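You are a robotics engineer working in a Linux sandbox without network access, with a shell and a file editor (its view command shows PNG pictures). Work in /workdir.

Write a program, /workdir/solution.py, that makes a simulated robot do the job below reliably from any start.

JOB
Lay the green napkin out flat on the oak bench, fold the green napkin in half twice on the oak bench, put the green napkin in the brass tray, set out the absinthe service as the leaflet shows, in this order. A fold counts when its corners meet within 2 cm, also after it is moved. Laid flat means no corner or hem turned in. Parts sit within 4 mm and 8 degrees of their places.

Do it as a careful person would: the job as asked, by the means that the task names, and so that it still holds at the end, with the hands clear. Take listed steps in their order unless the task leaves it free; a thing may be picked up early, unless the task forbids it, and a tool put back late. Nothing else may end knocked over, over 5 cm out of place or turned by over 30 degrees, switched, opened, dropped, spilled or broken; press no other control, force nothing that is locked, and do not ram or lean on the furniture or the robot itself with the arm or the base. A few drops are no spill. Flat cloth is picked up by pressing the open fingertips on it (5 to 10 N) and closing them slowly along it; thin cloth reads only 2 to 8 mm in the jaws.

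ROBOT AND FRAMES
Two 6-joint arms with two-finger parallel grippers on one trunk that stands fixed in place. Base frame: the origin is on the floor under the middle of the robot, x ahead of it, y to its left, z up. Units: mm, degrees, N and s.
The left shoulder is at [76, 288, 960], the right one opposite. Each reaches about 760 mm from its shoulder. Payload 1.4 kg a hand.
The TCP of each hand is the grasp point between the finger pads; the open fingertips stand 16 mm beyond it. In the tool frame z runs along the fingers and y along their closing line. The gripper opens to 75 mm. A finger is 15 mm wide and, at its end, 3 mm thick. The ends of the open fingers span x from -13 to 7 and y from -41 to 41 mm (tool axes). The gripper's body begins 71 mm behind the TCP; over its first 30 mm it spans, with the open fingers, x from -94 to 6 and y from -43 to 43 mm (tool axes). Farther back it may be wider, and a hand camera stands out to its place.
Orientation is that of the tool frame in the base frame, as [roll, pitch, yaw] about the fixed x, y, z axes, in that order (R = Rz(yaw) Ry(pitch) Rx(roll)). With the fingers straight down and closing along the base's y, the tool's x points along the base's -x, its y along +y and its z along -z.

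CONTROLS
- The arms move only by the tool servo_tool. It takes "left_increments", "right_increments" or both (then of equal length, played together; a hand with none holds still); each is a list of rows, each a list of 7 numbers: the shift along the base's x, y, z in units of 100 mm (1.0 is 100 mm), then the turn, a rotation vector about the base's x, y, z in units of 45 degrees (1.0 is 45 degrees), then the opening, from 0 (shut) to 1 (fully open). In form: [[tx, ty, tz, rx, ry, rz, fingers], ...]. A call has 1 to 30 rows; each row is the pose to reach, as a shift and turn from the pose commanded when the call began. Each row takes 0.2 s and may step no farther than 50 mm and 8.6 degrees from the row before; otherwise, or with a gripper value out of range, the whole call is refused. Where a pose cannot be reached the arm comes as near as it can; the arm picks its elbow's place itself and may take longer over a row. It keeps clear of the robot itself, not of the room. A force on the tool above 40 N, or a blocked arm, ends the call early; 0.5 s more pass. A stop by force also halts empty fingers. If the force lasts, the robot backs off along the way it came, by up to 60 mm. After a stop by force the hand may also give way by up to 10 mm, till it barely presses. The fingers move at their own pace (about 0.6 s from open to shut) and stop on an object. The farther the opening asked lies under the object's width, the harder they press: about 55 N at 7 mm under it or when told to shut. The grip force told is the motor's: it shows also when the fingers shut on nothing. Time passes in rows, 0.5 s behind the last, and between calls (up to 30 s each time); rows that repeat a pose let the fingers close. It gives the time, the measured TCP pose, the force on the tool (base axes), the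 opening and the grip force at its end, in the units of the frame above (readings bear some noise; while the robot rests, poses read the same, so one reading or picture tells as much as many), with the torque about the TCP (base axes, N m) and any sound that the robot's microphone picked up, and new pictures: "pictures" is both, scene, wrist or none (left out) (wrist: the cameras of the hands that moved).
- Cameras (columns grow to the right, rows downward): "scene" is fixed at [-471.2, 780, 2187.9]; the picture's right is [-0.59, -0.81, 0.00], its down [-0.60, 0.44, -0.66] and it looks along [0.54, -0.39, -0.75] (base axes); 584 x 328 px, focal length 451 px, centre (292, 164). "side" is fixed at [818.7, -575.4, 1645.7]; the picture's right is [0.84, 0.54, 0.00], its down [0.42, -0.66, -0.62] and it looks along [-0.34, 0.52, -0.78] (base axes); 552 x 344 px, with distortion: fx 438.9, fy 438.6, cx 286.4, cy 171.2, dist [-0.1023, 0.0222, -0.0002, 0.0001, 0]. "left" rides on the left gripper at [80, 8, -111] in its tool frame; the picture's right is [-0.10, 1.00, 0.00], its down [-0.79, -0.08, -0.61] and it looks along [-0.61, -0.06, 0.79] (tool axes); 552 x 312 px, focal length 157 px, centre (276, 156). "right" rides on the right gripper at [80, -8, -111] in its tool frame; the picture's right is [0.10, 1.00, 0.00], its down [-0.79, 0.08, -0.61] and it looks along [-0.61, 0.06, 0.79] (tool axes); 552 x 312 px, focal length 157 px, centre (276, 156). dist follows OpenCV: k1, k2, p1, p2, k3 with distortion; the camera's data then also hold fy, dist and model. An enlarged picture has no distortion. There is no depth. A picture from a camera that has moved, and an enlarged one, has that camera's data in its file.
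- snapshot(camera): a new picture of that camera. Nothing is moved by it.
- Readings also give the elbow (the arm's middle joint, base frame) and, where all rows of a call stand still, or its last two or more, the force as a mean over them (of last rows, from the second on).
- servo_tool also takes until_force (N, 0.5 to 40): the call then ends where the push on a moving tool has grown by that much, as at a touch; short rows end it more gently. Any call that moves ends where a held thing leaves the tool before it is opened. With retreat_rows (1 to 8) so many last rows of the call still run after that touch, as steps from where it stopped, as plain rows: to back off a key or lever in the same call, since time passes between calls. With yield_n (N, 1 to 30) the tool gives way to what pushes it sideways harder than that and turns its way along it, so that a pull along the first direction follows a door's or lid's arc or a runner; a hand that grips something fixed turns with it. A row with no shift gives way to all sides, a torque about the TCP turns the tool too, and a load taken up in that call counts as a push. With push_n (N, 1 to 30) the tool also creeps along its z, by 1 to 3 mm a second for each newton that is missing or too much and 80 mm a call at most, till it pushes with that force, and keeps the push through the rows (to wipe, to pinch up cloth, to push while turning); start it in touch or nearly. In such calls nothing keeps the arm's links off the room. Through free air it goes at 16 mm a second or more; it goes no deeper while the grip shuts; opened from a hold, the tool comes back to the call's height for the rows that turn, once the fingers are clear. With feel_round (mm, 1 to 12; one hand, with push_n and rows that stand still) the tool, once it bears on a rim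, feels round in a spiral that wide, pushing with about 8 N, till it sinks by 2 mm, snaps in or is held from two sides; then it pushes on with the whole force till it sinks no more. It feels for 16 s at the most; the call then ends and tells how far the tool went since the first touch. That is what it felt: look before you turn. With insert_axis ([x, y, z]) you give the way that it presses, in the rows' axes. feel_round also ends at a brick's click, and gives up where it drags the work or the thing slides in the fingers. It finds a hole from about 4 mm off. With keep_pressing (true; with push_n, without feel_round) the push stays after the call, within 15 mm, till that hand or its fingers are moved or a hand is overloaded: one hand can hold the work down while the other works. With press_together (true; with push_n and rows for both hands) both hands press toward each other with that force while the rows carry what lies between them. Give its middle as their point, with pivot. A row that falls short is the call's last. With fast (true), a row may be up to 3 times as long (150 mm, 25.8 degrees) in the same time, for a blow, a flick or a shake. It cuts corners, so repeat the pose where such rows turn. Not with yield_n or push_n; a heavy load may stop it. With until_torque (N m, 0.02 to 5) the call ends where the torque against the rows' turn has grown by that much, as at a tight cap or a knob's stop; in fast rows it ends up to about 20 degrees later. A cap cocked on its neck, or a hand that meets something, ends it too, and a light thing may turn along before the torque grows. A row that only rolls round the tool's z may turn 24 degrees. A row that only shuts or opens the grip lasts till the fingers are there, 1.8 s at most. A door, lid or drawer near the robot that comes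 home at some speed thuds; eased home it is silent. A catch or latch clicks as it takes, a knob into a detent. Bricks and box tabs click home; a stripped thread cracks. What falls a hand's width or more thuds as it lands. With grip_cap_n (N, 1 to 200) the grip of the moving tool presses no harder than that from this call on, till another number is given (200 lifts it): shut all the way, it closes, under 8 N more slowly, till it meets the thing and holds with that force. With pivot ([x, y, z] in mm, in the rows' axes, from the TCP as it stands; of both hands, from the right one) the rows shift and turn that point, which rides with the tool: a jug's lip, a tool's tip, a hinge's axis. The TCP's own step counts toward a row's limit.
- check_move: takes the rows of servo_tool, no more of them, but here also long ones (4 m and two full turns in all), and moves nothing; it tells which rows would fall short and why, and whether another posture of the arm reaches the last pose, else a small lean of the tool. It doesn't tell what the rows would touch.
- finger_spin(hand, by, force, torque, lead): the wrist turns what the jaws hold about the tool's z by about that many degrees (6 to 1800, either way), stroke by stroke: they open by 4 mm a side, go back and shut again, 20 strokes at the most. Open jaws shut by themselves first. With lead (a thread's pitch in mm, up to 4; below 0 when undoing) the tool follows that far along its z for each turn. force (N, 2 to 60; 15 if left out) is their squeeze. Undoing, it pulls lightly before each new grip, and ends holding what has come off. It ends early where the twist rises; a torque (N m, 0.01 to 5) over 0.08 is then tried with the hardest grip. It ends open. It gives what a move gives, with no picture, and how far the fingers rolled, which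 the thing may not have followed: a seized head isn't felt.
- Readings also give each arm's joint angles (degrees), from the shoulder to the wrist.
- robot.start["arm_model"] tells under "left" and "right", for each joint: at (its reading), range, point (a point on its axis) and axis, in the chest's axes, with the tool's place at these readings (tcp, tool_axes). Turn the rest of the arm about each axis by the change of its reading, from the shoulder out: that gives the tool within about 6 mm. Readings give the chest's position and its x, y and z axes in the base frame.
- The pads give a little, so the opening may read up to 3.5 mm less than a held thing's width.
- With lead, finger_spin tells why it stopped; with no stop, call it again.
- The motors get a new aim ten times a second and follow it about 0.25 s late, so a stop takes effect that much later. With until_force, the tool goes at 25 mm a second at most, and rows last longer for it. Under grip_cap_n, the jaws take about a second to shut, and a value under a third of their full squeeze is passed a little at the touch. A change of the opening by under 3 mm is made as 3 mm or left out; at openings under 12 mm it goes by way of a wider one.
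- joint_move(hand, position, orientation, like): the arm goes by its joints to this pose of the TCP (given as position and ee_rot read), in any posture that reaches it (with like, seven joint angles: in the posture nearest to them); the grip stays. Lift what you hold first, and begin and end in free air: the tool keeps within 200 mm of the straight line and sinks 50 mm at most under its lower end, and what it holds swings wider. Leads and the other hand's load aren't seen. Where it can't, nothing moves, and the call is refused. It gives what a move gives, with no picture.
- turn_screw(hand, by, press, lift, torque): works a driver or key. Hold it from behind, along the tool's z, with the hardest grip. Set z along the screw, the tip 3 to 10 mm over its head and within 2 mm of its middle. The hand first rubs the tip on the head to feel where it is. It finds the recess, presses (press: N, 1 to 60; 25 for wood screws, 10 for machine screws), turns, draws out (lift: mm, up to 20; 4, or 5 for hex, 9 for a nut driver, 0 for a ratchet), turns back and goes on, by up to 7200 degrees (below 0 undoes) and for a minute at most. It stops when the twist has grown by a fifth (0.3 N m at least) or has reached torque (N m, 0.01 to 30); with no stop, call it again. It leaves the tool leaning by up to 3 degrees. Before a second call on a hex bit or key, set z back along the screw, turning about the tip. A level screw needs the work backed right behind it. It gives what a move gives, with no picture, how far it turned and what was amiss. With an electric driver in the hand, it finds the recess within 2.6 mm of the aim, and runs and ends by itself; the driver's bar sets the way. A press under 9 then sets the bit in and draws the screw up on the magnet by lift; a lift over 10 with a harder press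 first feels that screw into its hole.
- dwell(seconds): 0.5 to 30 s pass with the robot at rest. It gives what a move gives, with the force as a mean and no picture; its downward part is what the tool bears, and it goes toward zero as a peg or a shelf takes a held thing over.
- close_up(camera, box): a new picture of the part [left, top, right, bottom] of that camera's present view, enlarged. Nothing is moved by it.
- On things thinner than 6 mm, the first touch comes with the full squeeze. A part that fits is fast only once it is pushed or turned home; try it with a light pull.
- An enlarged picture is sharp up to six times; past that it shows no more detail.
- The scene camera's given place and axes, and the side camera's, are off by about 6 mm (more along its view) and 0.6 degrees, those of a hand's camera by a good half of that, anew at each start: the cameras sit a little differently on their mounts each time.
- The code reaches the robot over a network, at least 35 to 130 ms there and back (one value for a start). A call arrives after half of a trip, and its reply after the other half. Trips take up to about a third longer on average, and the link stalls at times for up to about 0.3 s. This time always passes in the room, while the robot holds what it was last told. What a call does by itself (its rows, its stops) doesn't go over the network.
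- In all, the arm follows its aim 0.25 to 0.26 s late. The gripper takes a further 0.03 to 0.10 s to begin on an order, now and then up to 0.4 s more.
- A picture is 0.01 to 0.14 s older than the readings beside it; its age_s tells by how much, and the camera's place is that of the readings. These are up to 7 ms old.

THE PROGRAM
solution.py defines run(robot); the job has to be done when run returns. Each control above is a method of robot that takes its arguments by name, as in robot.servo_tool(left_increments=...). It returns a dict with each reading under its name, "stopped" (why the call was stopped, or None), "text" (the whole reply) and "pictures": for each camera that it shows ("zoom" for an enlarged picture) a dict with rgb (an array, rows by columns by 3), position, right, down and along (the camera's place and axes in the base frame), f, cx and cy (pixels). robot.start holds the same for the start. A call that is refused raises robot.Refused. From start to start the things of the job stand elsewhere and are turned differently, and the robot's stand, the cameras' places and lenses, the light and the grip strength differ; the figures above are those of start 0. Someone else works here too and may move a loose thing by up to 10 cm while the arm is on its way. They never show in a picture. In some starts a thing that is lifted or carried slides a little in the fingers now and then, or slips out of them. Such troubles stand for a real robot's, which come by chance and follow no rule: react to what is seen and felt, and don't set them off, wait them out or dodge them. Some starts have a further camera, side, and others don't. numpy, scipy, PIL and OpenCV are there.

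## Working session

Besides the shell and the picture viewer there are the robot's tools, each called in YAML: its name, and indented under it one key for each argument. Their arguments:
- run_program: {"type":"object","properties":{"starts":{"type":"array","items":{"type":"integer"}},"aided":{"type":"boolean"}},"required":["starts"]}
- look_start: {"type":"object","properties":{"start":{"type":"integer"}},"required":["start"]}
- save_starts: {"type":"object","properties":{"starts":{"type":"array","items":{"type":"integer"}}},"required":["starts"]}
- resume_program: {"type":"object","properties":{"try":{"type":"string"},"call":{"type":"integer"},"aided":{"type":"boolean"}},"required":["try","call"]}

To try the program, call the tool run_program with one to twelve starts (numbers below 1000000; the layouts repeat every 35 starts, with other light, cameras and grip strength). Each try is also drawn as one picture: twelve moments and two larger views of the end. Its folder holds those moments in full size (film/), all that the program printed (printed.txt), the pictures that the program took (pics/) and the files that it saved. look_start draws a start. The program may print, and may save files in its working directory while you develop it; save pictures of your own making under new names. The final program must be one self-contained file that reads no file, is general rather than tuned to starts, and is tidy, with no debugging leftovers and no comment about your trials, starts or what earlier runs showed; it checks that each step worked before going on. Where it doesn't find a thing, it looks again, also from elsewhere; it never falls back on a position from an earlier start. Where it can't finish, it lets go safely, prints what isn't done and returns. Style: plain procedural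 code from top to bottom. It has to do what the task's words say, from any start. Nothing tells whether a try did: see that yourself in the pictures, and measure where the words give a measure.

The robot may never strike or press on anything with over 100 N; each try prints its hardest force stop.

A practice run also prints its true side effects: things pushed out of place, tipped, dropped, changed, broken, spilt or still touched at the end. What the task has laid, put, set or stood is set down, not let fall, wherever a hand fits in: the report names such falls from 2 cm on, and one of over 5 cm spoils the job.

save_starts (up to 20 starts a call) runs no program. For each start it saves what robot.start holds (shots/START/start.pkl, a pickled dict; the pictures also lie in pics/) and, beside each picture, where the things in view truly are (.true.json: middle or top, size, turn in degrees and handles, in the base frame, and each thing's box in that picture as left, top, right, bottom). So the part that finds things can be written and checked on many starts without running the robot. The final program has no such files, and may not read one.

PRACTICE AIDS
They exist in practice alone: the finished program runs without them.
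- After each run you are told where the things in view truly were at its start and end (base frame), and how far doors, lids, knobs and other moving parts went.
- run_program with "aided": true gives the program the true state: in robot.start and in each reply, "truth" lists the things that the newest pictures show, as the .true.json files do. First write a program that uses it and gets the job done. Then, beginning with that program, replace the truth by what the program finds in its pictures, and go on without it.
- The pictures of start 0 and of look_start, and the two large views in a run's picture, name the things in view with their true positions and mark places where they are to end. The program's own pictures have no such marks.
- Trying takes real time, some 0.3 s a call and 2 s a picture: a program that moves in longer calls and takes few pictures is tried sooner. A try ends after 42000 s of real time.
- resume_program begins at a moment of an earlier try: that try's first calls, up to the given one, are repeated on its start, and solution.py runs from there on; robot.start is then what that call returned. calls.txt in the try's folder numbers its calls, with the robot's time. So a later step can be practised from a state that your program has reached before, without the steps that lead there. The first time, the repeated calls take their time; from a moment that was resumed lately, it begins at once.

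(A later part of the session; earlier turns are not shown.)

```bash
cd /workdir/dev; cat src/00_head.py src/10_arm.py
```

```text
"""Spreads and folds the napkin, puts it in the tray and sets out the absinthe service.

Lengths are in mm, angles in degrees, places in the base frame.
"""
import cv2
import numpy as np
from scipy import ndimage
from scipy.optimize import least_squares
from scipy.spatial.distance import cdist
from scipy.spatial.transform import Rotation
from scipy.stats import theilslopes

X, Y, Z = STILL = np.eye(3)
BENCH = 735.0
ARM = {}
JOB = {}


class Unfinished(Exception):
    """A step that could not be brought to its end."""


# ---------------------------------------------------------------- geometry

def unit(v):
    v = np.asarray(v, float)
    return v / np.maximum(np.linalg.norm(v, axis=-1, keepdims=True), 1e-12)


def length(v):
    return np.linalg.norm(v, axis=-1)


def turn(vector):
    """The rotation matrix of a rotation vector in degrees."""
    return Rotation.from_rotvec(np.radians(vector)).as_matrix()


def turn_of(matrix):
    return np.degrees(Rotation.from_matrix(matrix).as_rotvec())


def heading(v):
    return np.degrees(np.arctan2(v[1], v[0]))


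def along(angle):
    angle = np.radians(angle)
    return np.stack([np.cos(angle), np.sin(angle), np.zeros_like(angle)], -1)


def wrap(angle, period=360):
    return (angle + period / 2) % period - period / 2


def at_height(point, z):
    return np.array([point[0], point[1], z], float)


def pointing(yaw=0.0, lean=0.0, lean_to=None):
    """Tool axes: fingers down and closing across `yaw`, their tips leant out towards `lean_to`."""
    axis = along((yaw if lean_to is None else lean_to) - 90)
    return turn(axis * lean) @ turn(Z * yaw) @ np.diag([-1.0, 1.0, -1.0])


# ---------------------------------------------------------------- arm model

SIDE = {"left": 1.0, "right": -1.0}
SHOULDER = {hand: np.array([60.0, 300.0 * side, 960.0]) for hand, side in SIDE.items()}
UPPER_ARM, FOREARM, FOREARM_BEND, WRIST = 264.0, 252.2, 13.76, 74.0
HAND = np.array([44.0, 0.0, 166.3])
RANGE = np.array([[-148, 173], [-88, 118], [22, 175], [-88, 88], [2, 178], [-118, 118]], float)
SAG = np.array([0, 0.02, 0.04, 0.17, 0.3, 0])
BACKLASH = np.array([0.14, 0.1, 0.0, 0.12, 0.04, 0.08])
DRAG = np.array([1.0, 0.3, 0.3, 0.06, 0.08, 0.1])
STIFFNESS = np.radians([80, 80, 80, 10, 10, 10])
FULL_OPENING = 75.0


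def other_hand(hand):
    return "left" if hand == "right" else "right"


def link_angles(q):
    return np.radians([q[..., 1], q[..., 1] + q[..., 2] - FOREARM_BEND, q[..., 1] + q[..., 2] + q[..., 3]])


def forward(hand, q):
    """Place and axes of the tool for one set of joint angles, or for many."""
    side, q = SIDE[hand], np.asarray(q, float)
    yaw = np.radians(-side * q[..., 0])
    upper, fore, wrist = link_angles(q)
    out = 20 + UPPER_ARM * np.sin(upper) + FOREARM * np.sin(fore) + WRIST * np.sin(wrist)
    up = UPPER_ARM * np.cos(upper) + FOREARM * np.cos(fore) + WRIST * np.cos(wrist)
    axes = Rotation.from_euler("ZYX", np.stack([yaw, wrist, np.radians(side * (90 - q[..., 4]))], -1)).as_matrix()
    axes = axes @ turn(-side * q[..., 5:] * Z)
    return SHOULDER[hand] + np.stack([out * np.cos(yaw), out * np.sin(yaw), up], -1) + axes @ HAND, axes


def joints(hand, place, axes):
    """The joint angles for a tool pose; out of reach, the elbow comes out overstretched."""
    side = SIDE[hand]
    wrist = place - axes @ HAND - SHOULDER[hand]
    yaw = heading(wrist)
    x, _, z = (turn(Z * -yaw) @ axes).T
    pitch = np.arctan2(z[0], z[2]) % (2 * np.pi)
    out, up = length(wrist[:2]) - 20 - WRIST * np.sin(pitch), wrist[2] - WRIST * np.cos(pitch)
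    stretch = (out ** 2 + up ** 2 - UPPER_ARM ** 2 - FOREARM ** 2) / (2 * UPPER_ARM * FOREARM)
    bend = np.arccos(np.clip(stretch, -1, 1))
    shoulder = np.degrees(np.arctan2(out, up) - np.arctan2(FOREARM * np.sin(bend), UPPER_ARM + FOREARM * np.cos(bend)))
    elbow = np.degrees(bend - max(0, stretch - 1)) + FOREARM_BEND
    normal = np.array([np.cos(pitch), 0, -np.sin(pitch)])
    return np.array([-side * yaw, shoulder, elbow, np.degrees(pitch) - shoulder - elbow,
                     90 + side * np.degrees(np.arcsin(np.clip(z[1], -1, 1))),
                     side * np.degrees(np.arctan2(x @ np.cross(normal, z), x @ normal))])


def leeway(hand, place, axes):
    """How many degrees the tightest joint has left at this pose; below 0 it is out of reach."""
    q = joints(hand, place, axes) - ARM[hand]["offset"]
    return min((q - RANGE[:, 0]).min(), (RANGE[:, 1] - q).min())


def weight_on_joints(hand, q):
    """The torques (N m) that the arm's own weight puts on its joints."""
    upper, fore, wrist = np.sin(link_angles(q))
    tilt = np.radians(q[4] - 90)
    on_wrist = wrist * (1.05 + 0.62 * np.cos(tilt)) + 0.07 * np.cos(link_angles(q)[2]) * np.cos(np.radians(q[5]))
    on_elbow = on_wrist + 5.44 * fore
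    return np.array([0, on_elbow + 8.93 * upper, on_elbow, on_wrist, -0.62 * np.sin(tilt) * -np.cos(link_angles(q)[2]), 0])


def push_on_joints(hand, q):
    """The torques (N m) that the motors need for the force that the tool is to exert."""
    return ARM[hand]["push"] @ slopes(hand, q)[:3] * np.degrees(0.001)


def slack(hand, q, way):
    """How far the links stand from their motors by sag and backlash, after moving that way."""
    weight = weight_on_joints(hand, q) - push_on_joints(hand, q)
    return SAG * weight + BACKLASH * np.tanh((weight - DRAG * way) / (0.6 * DRAG))


def friction(hand, q):
    """How far each motor's order has to lead it, to move it backward and to move it forward."""
    usual = np.array([0.42, 0.35 + 0.11 * abs(weight_on_joints(hand, q)[1]), 0.95, 0.8, 0.8, 0.75])
    return ARM[hand]["friction"] * [-usual, usual]


# ---------------------------------------------------------------- moving

def read_pose(hand, reply):
    return np.array(reply[hand + "_position"]), Rotation.from_euler("xyz", reply[hand + "_ee_rot"], degrees=True).as_matrix()


def slopes(hand, q):
    """The tool's shift and turn for a degree of each joint."""
    (place, axes), (places, all_axes) = forward(hand, q), forward(hand, q + 0.01 * np.eye(6))
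    return np.c_[places - place, turn_of(all_axes @ axes.T)].T / 0.01


def read_joints(hand, reply):
    """The motors' angles, from their own readings and the reading of the tool's pose together."""
    q = np.delete(reply[hand + "_joint angles"], 2)
    (place, axes), (read_place, read_axes) = forward(hand, q), read_pose(hand, reply)
    noise = np.array([0.12] * 3 + [0.04] * 3)
    table = slopes(hand, q) / noise[:, None]
    return q + np.linalg.solve(table.T @ table + np.eye(6) / 0.035 ** 2, table.T @ (np.r_[read_place - place, turn_of(read_axes @ axes.T)] / noise))


def take_readings(reply):
    JOB["reply"] = reply
    for hand, arm in ARM.items():
        q = read_joints(hand, reply)
        step = q - arm["motors"]
        arm["way"] = np.clip(arm["way"] + np.where(abs(step) > 0.06, step, 0) / 0.16, -1, 1)
        arm["motors"], arm["opening"] = q, reply[hand + "_opening"]
    return reply


def wake(robot):
    """Sets up what is known of the arms before they have moved."""
    JOB.clear()
    JOB["robot"] = robot
    for hand in SIDE:
        model, camera = robot.start["arm_model"][hand], robot.start["pictures"][hand]
        axes = turn(turn_of(np.array(model["tool_axes"]).T))
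        place = np.array(model["tcp"]) + robot.start["chest position"]
        q = read_joints(hand, robot.start)
        ARM[hand] = dict(motors=q, order=q, way=np.zeros(6), offset=np.zeros(6), aim=(place, axes), push=np.zeros(3), friction=np.ones((2, 6)),
                         grip=robot.start[hand + "_opening"], inner=-SIDE[hand], mount_error=np.zeros(6), lens=(camera["f"], np.array(camera["rgb"].shape[1::-1])),
                         mount=(axes.T @ (camera["position"] - place), axes.T @ camera_axes(camera)))
    take_readings(robot.start)


def true_joints(hand):
    arm = ARM[hand]
    return arm["motors"] + arm["offset"] + slack(hand, arm["motors"], arm["way"])


def tool(hand):
    """Where the tool truly is."""
    return forward(hand, true_joints(hand))


def send(orders, grips, rest=3, **options):
    """Plays joint orders with their openings, for one hand or both, and rests so many rows. Returns the last reply."""
    robot, count = JOB["robot"], max(len(order) for order in orders.values()) + rest
    orders = {hand: np.array([ARM[hand]["order"], *order] + [order[-1]] * (count - len(order))) for hand, order in orders.items()}
    grips = {hand: np.array([ARM[hand]["grip"], *grip] + [grip[-1]] * (count - len(grip))) for hand, grip in grips.items()}
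    parts = np.ones(count)
    limit = 2.9 if options.get("fast") else 0.96
    for hand, order in orders.items():
        places, axes = forward(hand, order)
        parts = np.max([parts, length(np.diff(places, axis=0)) / 50 / limit,
                        length(turn_of(axes[1:] @ axes[:-1].transpose(0, 2, 1))) / 8.6 / limit], axis=0)
    times = np.concatenate([k + np.arange(1, n + 1) / n for k, n in enumerate(np.ceil(parts).astype(int))])
    for first in range(0, len(times), 30):
        rows = {}
        for hand, arm in ((hand, ARM[hand]) for hand in orders):
            table = np.c_[orders[hand], grips[hand]]
            table = np.stack([np.interp(times[first:first + 30], np.arange(count + 1), column) for column in table.T], 1)
            (place, axes), (places, all_axes) = forward(hand, arm["order"]), forward(hand, table[:, :6])
            rows[hand + "_increments"] = np.c_[(places - place) / 100, turn_of(all_axes @ axes.T) / 45,
                                               np.clip(table[:, 6] / FULL_OPENING, 0, 1)].tolist()
            arm["order"], arm["grip"] = table[-1, :6], table[-1, 6]
        reply = take_readings(robot.servo_tool(**rows, **options))
        if reply["stopped"] or "out of reach" in reply["text"]:
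            for hand in orders:
                ARM[hand].update(order=ARM[hand]["motors"], aim=tool(hand), push=np.zeros(3))
            reply["stopped"] = reply["stopped"] or "out of reach"
            break
    return reply


def lead_of(hand):
    """By how much each motor's order lies ahead of it against the friction."""
    arm = ARM[hand]
    return arm["order"] - arm["motors"] - push_on_joints(hand, arm["motors"]) / STIFFNESS


def orders_for(hand, path, push=None):
    """The motor orders that take the links along a path of true joint angles, leading the friction.

    The force that the tool exerts changes evenly to `push` on the way.
    """
    arm = ARM[hand]
    last, lead, way = true_joints(hand), lead_of(hand), arm["way"]
    orders = []
    for q, arm["push"] in zip(path, np.linspace(arm["push"], arm["push"] if push is None else push, len(path) + 1)[1:]):
        moves = abs(q - last) > 0.07
        way = np.where(moves, np.sign(q - last), way)
        lead = np.clip(np.where(moves, 9 * way, lead), *friction(hand, q))
        last = np.where(moves, q, last)
        order = q - arm["offset"] - slack(hand, q, way) + lead + push_on_joints(hand, q) / STIFFNESS
        orders.append(np.clip(order, RANGE[:, 0] - [0, 0, 4, 0, 0, 0], RANGE[:, 1] - 1))
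    return orders


def line(start, end, step, count=None):
    """Poses along a straight line, the start left out."""
    spin = turn_of(end[1] @ start[1].T)
    count = count or max(1, int(np.ceil(max(length(end[0] - start[0]) / step, length(spin) / min(7.0, step / 3)))))
    return [(start[0] + (end[0] - start[0]) * k, turn(spin * k) @ start[1]) for k in np.arange(1, count + 1) / count]


def drive(paths, grip=None, push=None, free=True, **options):
    """Takes each hand through its true joint angles, one set a row, easing into the last.

    A move that ends in free air tells how much friction the joints have.
    """
    starts = {hand: true_joints(hand) for hand in paths}
    paths = {hand: np.array([starts[hand], *path]) for hand, path in paths.items()}
    paths = {hand: [*path[1:-1], *(path[-1] - np.outer([0.45, 0.15, 0], path[-1] - path[-2]))] for hand, path in paths.items()}
    reply = send({hand: orders_for(hand, path, push) for hand, path in paths.items()},
                 {hand: [ARM[hand]["grip"] if grip is None else grip] * len(path) for hand, path in paths.items()}, **options)
    for hand, path in paths.items():
        travel = path[-1] - [starts[hand], *path][-5:][0]
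        if free and not reply["stopped"]:
            share = np.where([travel < -0.7, travel > 0.7], np.clip(lead_of(hand) / friction(hand, path[-1]), 0.6, 1.5), 1)
            ARM[hand]["friction"] = np.clip(ARM[hand]["friction"] * share ** 0.4, 0.45, 1.9)
    return reply


def follow(paths, grip=None, **options):
    """Takes each hand through its list of true tool poses, one a row."""
    for hand, path in paths.items():
        ARM[hand]["aim"] = path[-1]
    return drive({hand: [joints(hand, *pose) for pose in path] for hand, path in paths.items()}, grip, **options)


def move(hand, *stops, step=35, grip=None, **options):
    """Straight lines through stops, each a place or a (place, axes) pair."""
    path = [ARM[hand]["aim"]]
    for stop in stops:
        path += line(path[-1], stop if isinstance(stop, tuple) else (np.asarray(stop, float), path[-1][1]), step)
    return follow({hand: path[1:]}, grip, **options)


def settle(hand, within=1.0, tries=4):
    """Brings the joints that stuck short of the aim up to it anew, from above. Returns the miss."""
    goal = joints(hand, *ARM[hand]["aim"])
    for _ in range(tries):
        q = true_joints(hand)
        effect = slopes(hand, q) * (goal - q) * np.array([1, 1, 1, 1.2, 1.2, 1.2])[:, None]
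        if length(effect.sum(1)) < within:
            break
        stuck = length(effect.T) > min(0.45 * within, 0.9 * length(effect.T).max())
        end = np.where(stuck, goal, q)
        back = end - stuck * np.where([0, 1, 1, 1, 0, 0], [0, 1, 1, -1, 0, 0], np.sign(goal - q))
        drive({hand: [back, back, back, (back + end) / 2, end]})
    return length(tool(hand)[0] - ARM[hand]["aim"][0])


def set_fingers(hands, opening, rows=1, **options):
    """Opens or shuts the fingers over so many rows while the arms keep their orders."""
    hands = [hands] if isinstance(hands, str) else hands
    return send({hand: [ARM[hand]["order"]] * rows for hand in hands},
                {hand: list(np.linspace(ARM[hand]["grip"], opening, rows + 1)[1:]) for hand in hands}, **options)


# Balls, each a middle in the tool's axes and a radius, that cover the hand but for its fingertips.
HAND_BALLS = np.array([[-44, 0, -235, 84], [-44, 0, -166, 62], [-44, 0, -112, 42], [30, 0, -135, 22], [85, 0, -118, 30]]
                      + [[x, y, z, radius] for y in (-30, 30) for x, z, radius in ((-78, -87, 22), (-44, -87, 24), (-10, -87, 22), (-55, -55, 18),
                                                                                  (-20, -50, 24), (-12, -20, 18))], float)


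def balls(hand, place, axes):
    """Balls that cover the hand and the forearm."""
    q = joints(hand, place, axes)
    upper, fore, _ = link_angles(q)
    out = along(-SIDE[hand] * q[0])
    elbow = SHOULDER[hand] + (20 + UPPER_ARM * np.sin(upper)) * out + UPPER_ARM * np.cos(upper) * Z
    forearm = elbow + np.outer(np.linspace(0, FOREARM, 5), np.sin(fore) * out + np.cos(fore) * Z)
    return np.r_[np.c_[place + HAND_BALLS[:, :3] @ axes.T, HAND_BALLS[:, 3]], np.c_[forearm, np.full(5, 60)]]


def clearance(poses, posts=None):
    """The least room that the arms have, from each other, the trunk, the bench and these posts (x, y, radius, top)."""
    parts = [balls(hand, *pose) for hand, pose in poses.items()]
    every = np.concatenate(parts)
    posts = JOB.get("posts", []) if posts is None else posts
    room = min((length(np.maximum(every[:, [0, 2]] - (135, 823), 0)) - 83).min(), (every[:, 2] - every[:, 3]).min() - BENCH)
    if len(posts):
        posts = np.array(posts)
        gaps = np.maximum([cdist(every[:, :2], posts[:, :2]) - posts[:, 2], every[:, 2:3] - posts[:, 3]], 0)
        room = min(room, (np.hypot(*gaps) - every[:, 3:]).min())
    if len(parts) == 2:
        room = min(room, (cdist(parts[0][:, :3], parts[1][:, :3]) - parts[0][:, 3:] - parts[1][:, 3]).min())
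    return room
```

```bash
cd /workdir/dev; cat src/15_plan.py src/20_cam.py
```

```text
# ---------------------------------------------------------------- finding ways

def strain(hand, place, axes, alone=False, posts=None):
    """What it costs to hold this pose: nothing in an easy posture with room all round."""
    poses = {hand: (place, axes)} if alone else {hand: (place, axes), other_hand(hand): ARM[other_hand(hand)]["aim"]}
    return 3 * max(0, 54 - joints(hand, place, axes)[2]) + 20 * max(0, 5 - leeway(hand, place, axes)) + 4 * max(0, 5 - clearance(poses, posts))


def resting(hand):
    """A pose out of the other arm's way."""
    return np.array([330.0, 330 * SIDE[hand], 1010]), pointing(0, 14)


def reaching(hand, place, yaw):
    """Downward tool axes that close across `yaw` as far as the wrist turns, leant out just enough for an easy posture."""
    out = heading(place - SHOULDER[hand])
    for lean in range(0, 85, 2):
        axes = pointing(out + np.clip(wrap(yaw - out), -108, 108), lean, out)
        q = joints(hand, place, axes)
        if q[2] > 55 + max(0, 20 - lean) / 2 and q[3] < 80:
            break
    return axes


def easiest(wishes, start):
    """Poses at the wished places, turned away from the wished axes only as far as reach and room demand, and their cost."""
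    def poses(spins):
        return {hand: (place, turn(spin) @ axes) for (hand, (place, axes)), spin in zip(wishes.items(), spins.reshape(-1, 3))}

    def faults(spins):
        both = {**{hand: ARM[hand]["aim"] for hand in SIDE}, **poses(spins)}
        q = np.array([joints(hand, *both[hand]) - ARM[hand]["offset"] for hand in wishes])
        tight = np.maximum(0, np.maximum(RANGE[:, 0] + [6, 6, 34, 6, 6, 6] - q, q - RANGE[:, 1] + 6))
        return np.r_[(spins.reshape(-1, 3) / [14, 14, 7]).ravel(), tight.ravel(), max(0, 16 - clearance(both)) / 1.5]

    def solve(first):
        spins = np.concatenate([turn_of(first[hand] @ axes.T) for hand, (_, axes) in wishes.items()])
        return least_squares(faults, spins + 0.01, x_scale=10, ftol=0.002, max_nfev=25)

    fit = solve({hand: start[hand][1] for hand in wishes})
    if fit.cost > 300:
        fit = min(fit, solve({hand: reaching(hand, wishes[hand][0], yaw_of(hand, start[hand])) for hand in wishes}), key=lambda fit: fit.cost)
    return poses(fit.x), fit.cost


def yaw_of(hand, pose=None):
    q = joints(hand, *(pose or ARM[hand]["aim"]))
    return -SIDE[hand] * (q[0] - q[5])


def raised(hand, pose, height):
    place = at_height(pose[0], max(height, pose[0][2]))
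    return place, pose[1] if strain(hand, place, pose[1], alone=True) < 30 else reaching(hand, place, yaw_of(hand, pose))


def arc(hand, start, end, shares):
    """Poses on the joint-wise way between two poses, the tool kept as high as the lower of them."""
    first, last = joints(hand, *start), joints(hand, *end)
    places, axes = forward(hand, first + np.outer(shares, last - first))
    places[:, 2] = np.maximum(places[:, 2], min(start[0][2], end[0][2]))
    return list(zip(places, axes))


def swing(goals, grip=None, **options):
    """Takes the hands together, joint-wise, to their poses."""
    count = 1
    for hand, goal in goals.items():
        places, axes = map(np.array, zip(*arc(hand, ARM[hand]["aim"], goal, np.linspace(0, 1, 9))))
        count = max(count, 1 + int(8 * max(length(np.diff(places, axis=0)).max() / 42,
                                           length(turn_of(axes[1:] @ axes[:-1].transpose(0, 2, 1))).max() / 7.6)))
    return follow({hand: arc(hand, ARM[hand]["aim"], goal, np.arange(1, count + 1) / count) for hand, goal in goals.items()}, grip, **options)


def room_on_way(legs):
    """The least clearance on a row of swings."""
    poses, room = {hand: ARM[hand]["aim"] for hand in SIDE}, np.inf
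    for leg in legs:
        ways = [arc(hand, poses[hand], leg.get(hand, poses[hand]), np.linspace(0.08, 1, 12)) for hand in SIDE]
        room = min(room, *(clearance(dict(zip(SIDE, pair))) for pair in zip(*ways)))
        poses.update(leg)
    return room


def travel(goals, grip=None):
    """Takes the hands to their poses by the first of some ways that keeps clear of everything."""
    now = {hand: ARM[hand]["aim"] for hand in SIDE}
    enough = min(15, clearance(now) - 2, clearance({**now, **goals}) - 2)
    up, over = ({hand: raised(hand, poses[hand], 950) for hand in goals} for poses in (now, goals))
    ways = [[goals], [up, goals], [over, goals], [up, over, goals]]
    for hand in goals:
        ways += [[up, {hand: resting(hand)}, over, goals], [up, {hand: over[hand]}, over, goals]]
    ways.append([up, {hand: resting(hand) for hand in goals}, over, goals])
    best = None
    for legs in ways:
        room = room_on_way(legs)
        if best is None or room > best[0]:
            best = room, legs
        if room >= enough:
            break
    log('   travel', len(best[1]), round(best[0]), round(enough)) if len(best[1]) > 1 or best[0] < 0 else None  #dev
    if best[0] < min(enough, 0) - 8:
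        raise Unfinished("the arms have no clear way")
    for leg in best[1]:
        reply = swing(leg, grip)
    return reply


def glide(poses, step=35, **options):
    """Takes the hands together along straight lines to their poses."""
    count = max(len(line(ARM[hand]["aim"], pose, step)) for hand, pose in poses.items())
    return follow({hand: line(ARM[hand]["aim"], pose, step, count) for hand, pose in poses.items()}, **options)


def shift(ways, step=35, **options):
    return glide({hand: (ARM[hand]["aim"][0] + way, ARM[hand]["aim"][1]) for hand, way in ways.items()}, step, **options)


def raise_by(hands, height, step=35, **options):
    return shift({hand: height * Z for hand in hands}, step, **options)


def viewpoint(hand, target, bearing, slant, distance, alone=False):
    """The easiest pose from which a hand's camera sees the target from that side, clear of its fingers, and its cost."""
    ray = -(np.sin(np.radians(slant)) * along(bearing) + np.cos(np.radians(slant)) * Z)
    base = turn(slant * along(bearing + 90)) @ pointing()
    best = None
    for roll in range(0, 360, 20):
        for ahead in (0, 10):
            axes = turn(roll * ray) @ base @ turn(ahead * Y)
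            pose = target - distance * ray - axes @ ARM[hand]["mount"][0], axes
            cost = strain(hand, *pose, alone) + length(joints(hand, *pose) - joints(hand, *ARM[hand]["aim"])) / 30
            if best is None or cost < best[1]:
                best = pose, cost
    return best


def stand_back(*hands, grip=FULL_OPENING):
    travel({hand: resting(hand) for hand in hands}, grip)


def inspect(hand, points, count=3, slant=25, distance=300, first=None):
    """Enlarged pictures of these points from sides that lie as far apart as the arm can reach."""
    target = (np.min(points, axis=0) + np.max(points, axis=0)) / 2
    home = heading(SHOULDER[hand] - target) if first is None else first
    options = {side: viewpoint(hand, target, home + side, slant, distance) for side in range(-100, 101, 25)}
    limit = max(30, sorted(cost for _, cost in options.values())[count - 1])
    sides = [side for side, (_, cost) in options.items() if cost <= limit]
    views = []
    for k in np.linspace(0, len(sides) - 1, count).round().astype(int) if count > 1 else [np.argmin(np.abs(sides))]:
        travel({hand: options[sides[k]][0]}, FULL_OPENING)
        views.append(look(hand, points))
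    return views


def square_round(middle, half):
    return np.array([at_height(middle, BENCH) + (x, y, 0) for x in (-half, half) for y in (-half, half)])
# ---------------------------------------------------------------- cameras

def camera_axes(picture):
    return turn(turn_of(np.stack([picture["right"], picture["down"], picture["along"]], 1)))


def camera_pose(hand, q, mount_error):
    place, axes = forward(hand, q)
    shift, spin = ARM[hand]["mount"]
    return place + (axes @ (shift + mount_error[..., :3])[..., None])[..., 0], axes @ turn(mount_error[..., 3:]) @ spin


def view_of(hand, picture):
    """A picture of a hand's camera, taken at rest, with its true pose."""
    arm, other = ARM[hand], other_hand(hand)
    return update_view(dict(hand=hand, q=true_joints(hand) - arm["offset"], play=np.zeros(6), rgb=picture["rgb"], f=picture["f"],
                            opening=arm["opening"], centre=np.array([picture["cx"], picture["cy"]]) - 0.5, other=balls(other, *tool(other))))


def look(hand, points=None):
    """A picture from a hand, enlarged to just show these points if some are given."""
    robot = JOB["robot"]
    if points is None:
        return view_of(hand, robot.snapshot(camera=hand)["pictures"][hand])
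    f, size = ARM[hand]["lens"]
    place, axes = camera_pose(hand, true_joints(hand), ARM[hand]["mount_error"])
    pixels = project(dict(place=place, axes=axes, f=f, centre=size / 2), points)
    half = np.clip(np.ptp(pixels, axis=0) / 2, size / 12, size / 2)
    middle = np.clip((pixels.min(0) + pixels.max(0)) / 2, half, size - half)
    return view_of(hand, robot.close_up(camera=hand, box=[*(middle - half).tolist(), *(middle + half).tolist()])["pictures"]["zoom"])


def project(view, points):
    local = (np.asarray(points, float) - view["place"]) @ view["axes"]
    return view["centre"] + view["f"] * local[..., :2] / np.maximum(local[..., 2:], 1.0)


def rays(view, pixels):
    flat = (np.asarray(pixels, float) - view["centre"]) / view["f"]
    return unit(np.concatenate([flat, np.ones_like(flat[..., :1])], -1)) @ view["axes"].T


def on_level(view, pixels, z):
    """Where the rays of these pixels meet the level z."""
    ray = rays(view, pixels)
    return view["place"] + ray * (z - view["place"][2]) / np.minimum(ray[..., 2:], -1e-3)


def sample(image, pixels, outside=0):
    """The image's values at pixel places, of any shape."""
    flat = np.clip(pixels, -10, 4000).reshape(-1, 2).astype(np.float32)
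    padded = np.concatenate([flat, np.zeros((-len(flat) % 512, 2), np.float32)]).reshape(-1, 512, 2)
    values = cv2.remap(image, padded, None, cv2.INTER_LINEAR, borderValue=(outside,) * 4)
    return values.reshape(-1, *image.shape[2:])[:len(flat)].reshape(*pixels.shape[:-1], *image.shape[2:])


def hidden(view):
    """The mask of the pixels that the camera's own gripper or the other arm covers."""
    place, axes = view["tool"]
    mask = np.zeros(view["rgb"].shape[:2], np.uint8)
    half = view["opening"] / 2
    solids = [[(x, y, z) for x in (-96, 8) for y in (-50, 50) for z in (-60, -112)],
              [(x, y, z) for x in (-80, -8) for y in (-36, 36) for z in (-100, -160)]]
    for side in (-1, 1):
        solids.append([(x, side * (half + y), z) for xs, ys, z in (((-16, 10), (-3, 6), 19), ((-90, 8), (-3, 30), -55), ((-90, 8), (-3, 30), -72))
                       for x in xs for y in ys])
    for solid in solids:
        pixels = np.clip(project(view, place + np.array(solid, float) @ axes.T), -3000, 3000)
        cv2.fillConvexPoly(mask, cv2.convexHull(pixels.round().astype(np.int32)), 1)
    for ball in view.get("other", []):
        ray = ball[:3] - view["place"]
        if ray @ view["axes"][:, 2] > ball[3]:
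            rim = ball[:3] + 1.1 * ball[3] * unit(np.cross(ray, along(np.arange(0, 360, 30)) @ view["axes"].T))
            cv2.fillConvexPoly(mask, np.clip(project(view, rim), -3000, 3000).round().astype(np.int32), 1)
    return mask > 0


# ---------------------------------------------------------------- calibration

CALIBRATION_POSES = [(12, 24, 78, 78, 60, 31), (10, 2, 105, 62, 58, 25), (-7, -7, 97, 81, 58, -30), (10, 24, 87, 45, 60, -95),
                     (-9, -7, 83, 80, 60, -110), (28, -34, 108, 63, 89, -99), (42, -13, 132, 52, 118, -98), (30, 24, 82, 76, 115, -60),
                     (38, 3, 101, 60, 120, 29), (28, 40, 62, 70, 115, 45), (-15, 35, 70, 80, 60, 108), (9, -9, 125, 40, 70, 72)]


def level_grid(low, high, cell, z):
    """Points of a level, indexed [x, y]."""
    x, y = np.meshgrid(np.arange(low[0], high[0], cell), np.arange(low[1], high[1], cell), indexing="ij")
    return np.stack([x, y, np.full_like(x, z)], -1)


def seen(view, points):
    """Which of these points lie in the picture, and not behind the hand."""
    if "clear" not in view:
        view["clear"] = (~hidden(view)).astype(np.uint8) * 255
    return (sample(view["clear"], project(view, points)) > 250) & ((points - view["place"]) @ view["axes"][:, 2] > 10)


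def blur(image, sigma, weight=None):
    if weight is None:
        return cv2.GaussianBlur(image.astype(np.float32), (0, 0), sigma)
    total = np.maximum(blur(weight, sigma), 1e-4)
    if image.ndim == 3:
        weight, total = weight[..., None], total[..., None]
    return blur(image * weight, sigma) / total


def grain(view, grid):
    """The bench as seen from straight above with only its fine pattern left, and where that holds."""
    colour = sample(view["rgb"].astype(np.float32), project(view, grid))
    valid = seen(view, grid) & (length(grid - view["place"]) < 2.6 * (view["place"][2] - BENCH))
    light = np.log(colour.sum(2) + 30)
    fine = blur(light, 0.9, valid) - blur(light, 6, valid)
    return fine / np.sqrt(blur(fine ** 2, 8, valid) + 0.006 ** 2) * valid, ndimage.binary_erosion(valid, iterations=5)


def match_features(views, grid):
    """Points that two views share, found from far off: the views' numbers and the points in each."""
    sift, found, pairs = cv2.SIFT_create(nfeatures=1500, contrastThreshold=0.03, edgeThreshold=20), [], []
    for view in views:
        fine, valid = grain(view, grid)
        image = np.clip(128 + 45 * fine, 0, 255).astype(np.uint8)
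        points = list({point.pt: point for point in sift.detect(image, valid.astype(np.uint8)) if point.size > 3}.values())
        for point in points:
            point.angle = 0
        points, marks = sift.compute(image, points)
        found.append((sample(grid.astype(np.float32), np.array([point.pt for point in points])), np.sqrt(marks / marks.sum(1, keepdims=True)))
                     if len(points) > 1 else None)
    for i, j in zip(*np.triu_indices(len(views), 1)):
        if found[i] is None or found[j] is None:
            continue
        likeness = found[i][1] @ found[j][1].T * (cdist(found[i][0], found[j][0]) < 110)
        best = likeness.argmax(1)
        second, top = np.partition(likeness, -2, axis=1)[:, -2:].T
        good = (1 - top < 0.7 * (1 - second)) & (top > 0.85) & (likeness.argmax(0)[best] == np.arange(len(best)))
        one, other = found[i][0][good], found[j][0][best[good]]
        if len(one) >= 10:
            _, agree = cv2.estimateAffine2D(one[:, :2].copy(), other[:, :2].copy(), ransacReprojThreshold=5)
            if agree is not None and agree.sum() >= 8:
                pairs += [(i, j, *a, *b) for a, b in zip(one[agree[:, 0] > 0], other[agree[:, 0] > 0])]
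    return np.array(pairs).reshape(-1, 8)


def pose_equations(views, points, sightings, noise, relief):
    """The normal equations for small shifts and turns of the views, and how the points follow their solution.

    A sighting is a point's number, a view's number, the place at which it was seen and a 2 x 2 weight.
    Most points lie within `relief` of the bench.
    """
    point, shot, seen_at, weights = sightings
    place = np.array([view["place"] for view in views])[shot]

    def misses(change):
        ray, start = (seen_at - place) @ turn(change[3:]).T, place + change[:3]
        return np.einsum("nij,nj->ni", weights, (start + ray / ray[:, 2:] * (points[point, 2:] - start[:, 2:]) - points[point])[:, :2])

    miss, share = misses(np.zeros(6)), min(0.6, 60 / len(point) ** 0.5)
    trust = share * noise / (noise ** 2 + (miss ** 2).sum(1))[:, None, None]
    by_view = np.stack([(misses(change) - miss) / 0.01 for change in 0.01 * np.eye(6)] + [miss], 2) * trust
    slant = (seen_at - place)[:, :2] / (seen_at - place)[:, 2:]
    by_point = weights @ np.concatenate([np.tile(-np.eye(2), (len(point), 1, 1)), slant[:, :, None]], 2) * trust
    own, mixed = np.tile(1e-6 * np.eye(3), (len(points), 1, 1)), by_point.transpose(0, 2, 1) @ by_view
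    np.add.at(own, point, by_point.transpose(0, 2, 1) @ by_point)
    shared, normal = np.zeros((len(points), 3, 6 * len(views) + 1)), np.zeros((6 * len(views) + 1,) * 2)
    for k in range(len(views)):
        columns, mine = np.r_[6 * k:6 * k + 6, -1], shot == k
        normal[np.ix_(columns, columns)] += np.einsum("nij,nik->jk", by_view[mine], by_view[mine])
        shared[np.ix_(point[mine], range(3), columns)] += mixed[mine]
    height = points[:, 2] - BENCH
    pull = (share * relief / (relief ** 2 + height ** 2)) ** 2
    own[:, 2, 2] += pull
    shared[:, 2, -1] += pull * height
    following = np.linalg.inv(own) @ shared
    return (normal - shared.reshape(-1, len(normal)).T @ following.reshape(-1, len(normal)))[:-1], following, length(miss)


def fit_arms(views, points, sight, noise, relief):
    """One step of fitting joint offsets, camera mounts and the points to the sightings. Returns their misses."""
    normal, following, misses = pose_equations(views, points, sight, noise, relief)
    effect = np.zeros((6 * len(views), 24 + 6 * len(views)))
    for k, view in enumerate(views):
        arm, first = ARM[view["hand"]], 12 * list(SIDE).index(view["hand"])
        places, axes = camera_pose(view["hand"], view["q"] + view["play"] + arm["offset"] + 0.01 * np.eye(12, 6),
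                                   arm["mount_error"] + 0.01 * np.eye(12, 6, -6))
        slope = np.c_[places - view["place"], turn_of(axes @ view["axes"].T)].T / 0.01
        effect[6 * k:6 * k + 6, np.r_[first:first + 12, 24 + 6 * k:30 + 6 * k]] = np.c_[slope, slope[:, :6]]
    x = np.concatenate([np.r_[ARM[hand]["offset"], ARM[hand]["mount_error"]] for hand in SIDE] + [view["play"] for view in views])
    spread = np.r_[np.tile([1.0] * 3 + [2.0] * 3 + [3.0] * 3 + [0.25] * 3, 2), [0.05] * 6 * len(views)]
    step = -np.linalg.solve(effect.T @ normal[:, :-1] @ effect + np.diag(spread ** -2), effect.T @ normal[:, -1] + x / spread ** 2)
    points -= np.clip(following @ np.r_[effect @ step, 1], -4 * noise, 4 * noise)
    parts = (x + step).reshape(-1, 6)
    for k, hand in enumerate(SIDE):
        ARM[hand]["offset"], ARM[hand]["mount_error"] = parts[2 * k:2 * k + 2]
    for view, view["play"] in zip(views, parts[4:]):
        update_view(view)
    return misses


def match_patches(views, points, cell, size=17):
    """Sightings of the level patches round these points: where each view shows the pattern that they have in common."""
    square = level_grid([-cell * (size - 1) / 2] * 2, [cell * size / 2] * 2, cell, 0)
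    patches, valid = np.zeros((len(views), len(points), size, size), np.float32), np.zeros((len(views), len(points)), bool)
    for k, view in enumerate(views):
        near = length(points - view["place"]) < 2.3 * (view["place"][2] - BENCH)
        valid[k] = near & seen(view, points[:, None, None] + 1.3 * square[::size // 2, ::size // 2]).all((1, 2))
        light, coarse = np.log(view["rgb"].sum(2) + 30.0), cell * view["f"] / (view["place"][2] - BENCH)
        fine = blur(light, 0.5 * coarse) - blur(light, 3.5 * coarse, view["clear"] / 255)
        if valid[k].any():
            patches[k, valid[k]] = sample(fine, project(view, points[valid[k], None, None] + square))
    patches -= patches.mean((2, 3), keepdims=True)
    patches /= patches.std((2, 3), keepdims=True) + 0.002
    common = patches.sum(0) / np.maximum(valid.sum(0), 1)[:, None, None]
    shot, point = np.nonzero(valid & (valid.sum(0) > 3))
    own, others = patches[shot, point], common[point] + (common[point] - patches[shot, point]) / (valid.sum(0)[point, None, None] - 1)
    own_slope, slope = (np.stack(np.gradient(part, cell, axis=(1, 2)), 1).reshape(len(point), 2, -1) for part in (own, others))
    strength, axes = np.linalg.eigh((lambda m: m + m.transpose(0, 2, 1))(own_slope @ slope.transpose(0, 2, 1)) / 2 / size ** 2)
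    strength, change = np.maximum(strength, 1e-6), (common[point] - own).reshape(len(point), -1)
    shift = np.einsum("nij,nj->ni", axes, np.einsum("nji,njk,nk->ni", axes, slope, change) / size ** 2 / (strength + 0.002 / cell ** 2))
    left_over = (change - np.einsum("ni,nik->nk", shift, slope)).var(1)
    good = (left_over < 0.45) & (length(shift) < 2.5 * cell)
    weights = np.sqrt(strength / (strength + (0.1 * left_over[:, None] + 0.01) / cell ** 2))[:, :, None] * axes.transpose(0, 2, 1)
    return point[good], shot[good], (points[point] + np.c_[shift, 0 * point])[good], weights[good]


def fit_calibration(views):
    """Returns the share of the sightings of the bench that agree within a millimetre."""
    grid = level_grid((130, -520), (950, 760), 2.0, BENCH)
    for noises in ([30, 20, 12, 8, 5, 3, 3], [5, 3, 2]):
        pairs = match_features(views, grid)
        pairs = pairs[::1 + len(pairs) // 3000]
        if len(pairs) < 40:
            return 0
        points, shots = (pairs[:, 2:5] + pairs[:, 5:]) / 2, pairs[:, :2].T.ravel().astype(int)
        pixels = np.array([project(views[k], point) for k, point in zip(shots, np.r_[pairs[:, 2:5], pairs[:, 5:]])])
        for noise in noises:
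            seen_at = np.zeros((len(shots), 3))
            for k, view in enumerate(views):
                seen_at[shots == k] = on_level(view, pixels[shots == k], BENCH)
            fit_arms(views, points, (np.tile(np.arange(len(pairs)), 2), shots, seen_at, np.tile(np.eye(2), (len(shots), 1, 1))), noise, 20)
    points = grid[::15, ::15].reshape(-1, 3).copy()
    for cell in (4, 4, 3, 3, 2, 2, 2, 1.5, 1.5, 1.5):
        misses = fit_arms(views, points, match_patches(views, points, cell), cell / 3, cell / 2)
    return (misses < 1).mean()


def update_view(view):
    """Gives a view the pose that the present calibration tells."""
    arm = ARM[view["hand"]]
    q = view["q"] + view["play"] + arm["offset"]
    view["tool"], (view["place"], view["axes"]) = forward(view["hand"], q), camera_pose(view["hand"], q, arm["mount_error"])
    return view


def calibrate():
    """Looks round with both hands and finds how their true poses differ from the readings."""
    views = []
    for right, left in zip(CALIBRATION_POSES, np.roll(CALIBRATION_POSES, -6, axis=0)):
        swing({"right": forward("right", right), "left": forward("left", left)}, grip=FULL_OPENING)
        views += [look(hand) for hand in SIDE]
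    fit = fit_calibration(views)
    for hand in SIDE:
        ARM[hand]["aim"] = tool(hand)
    return views, fit
```

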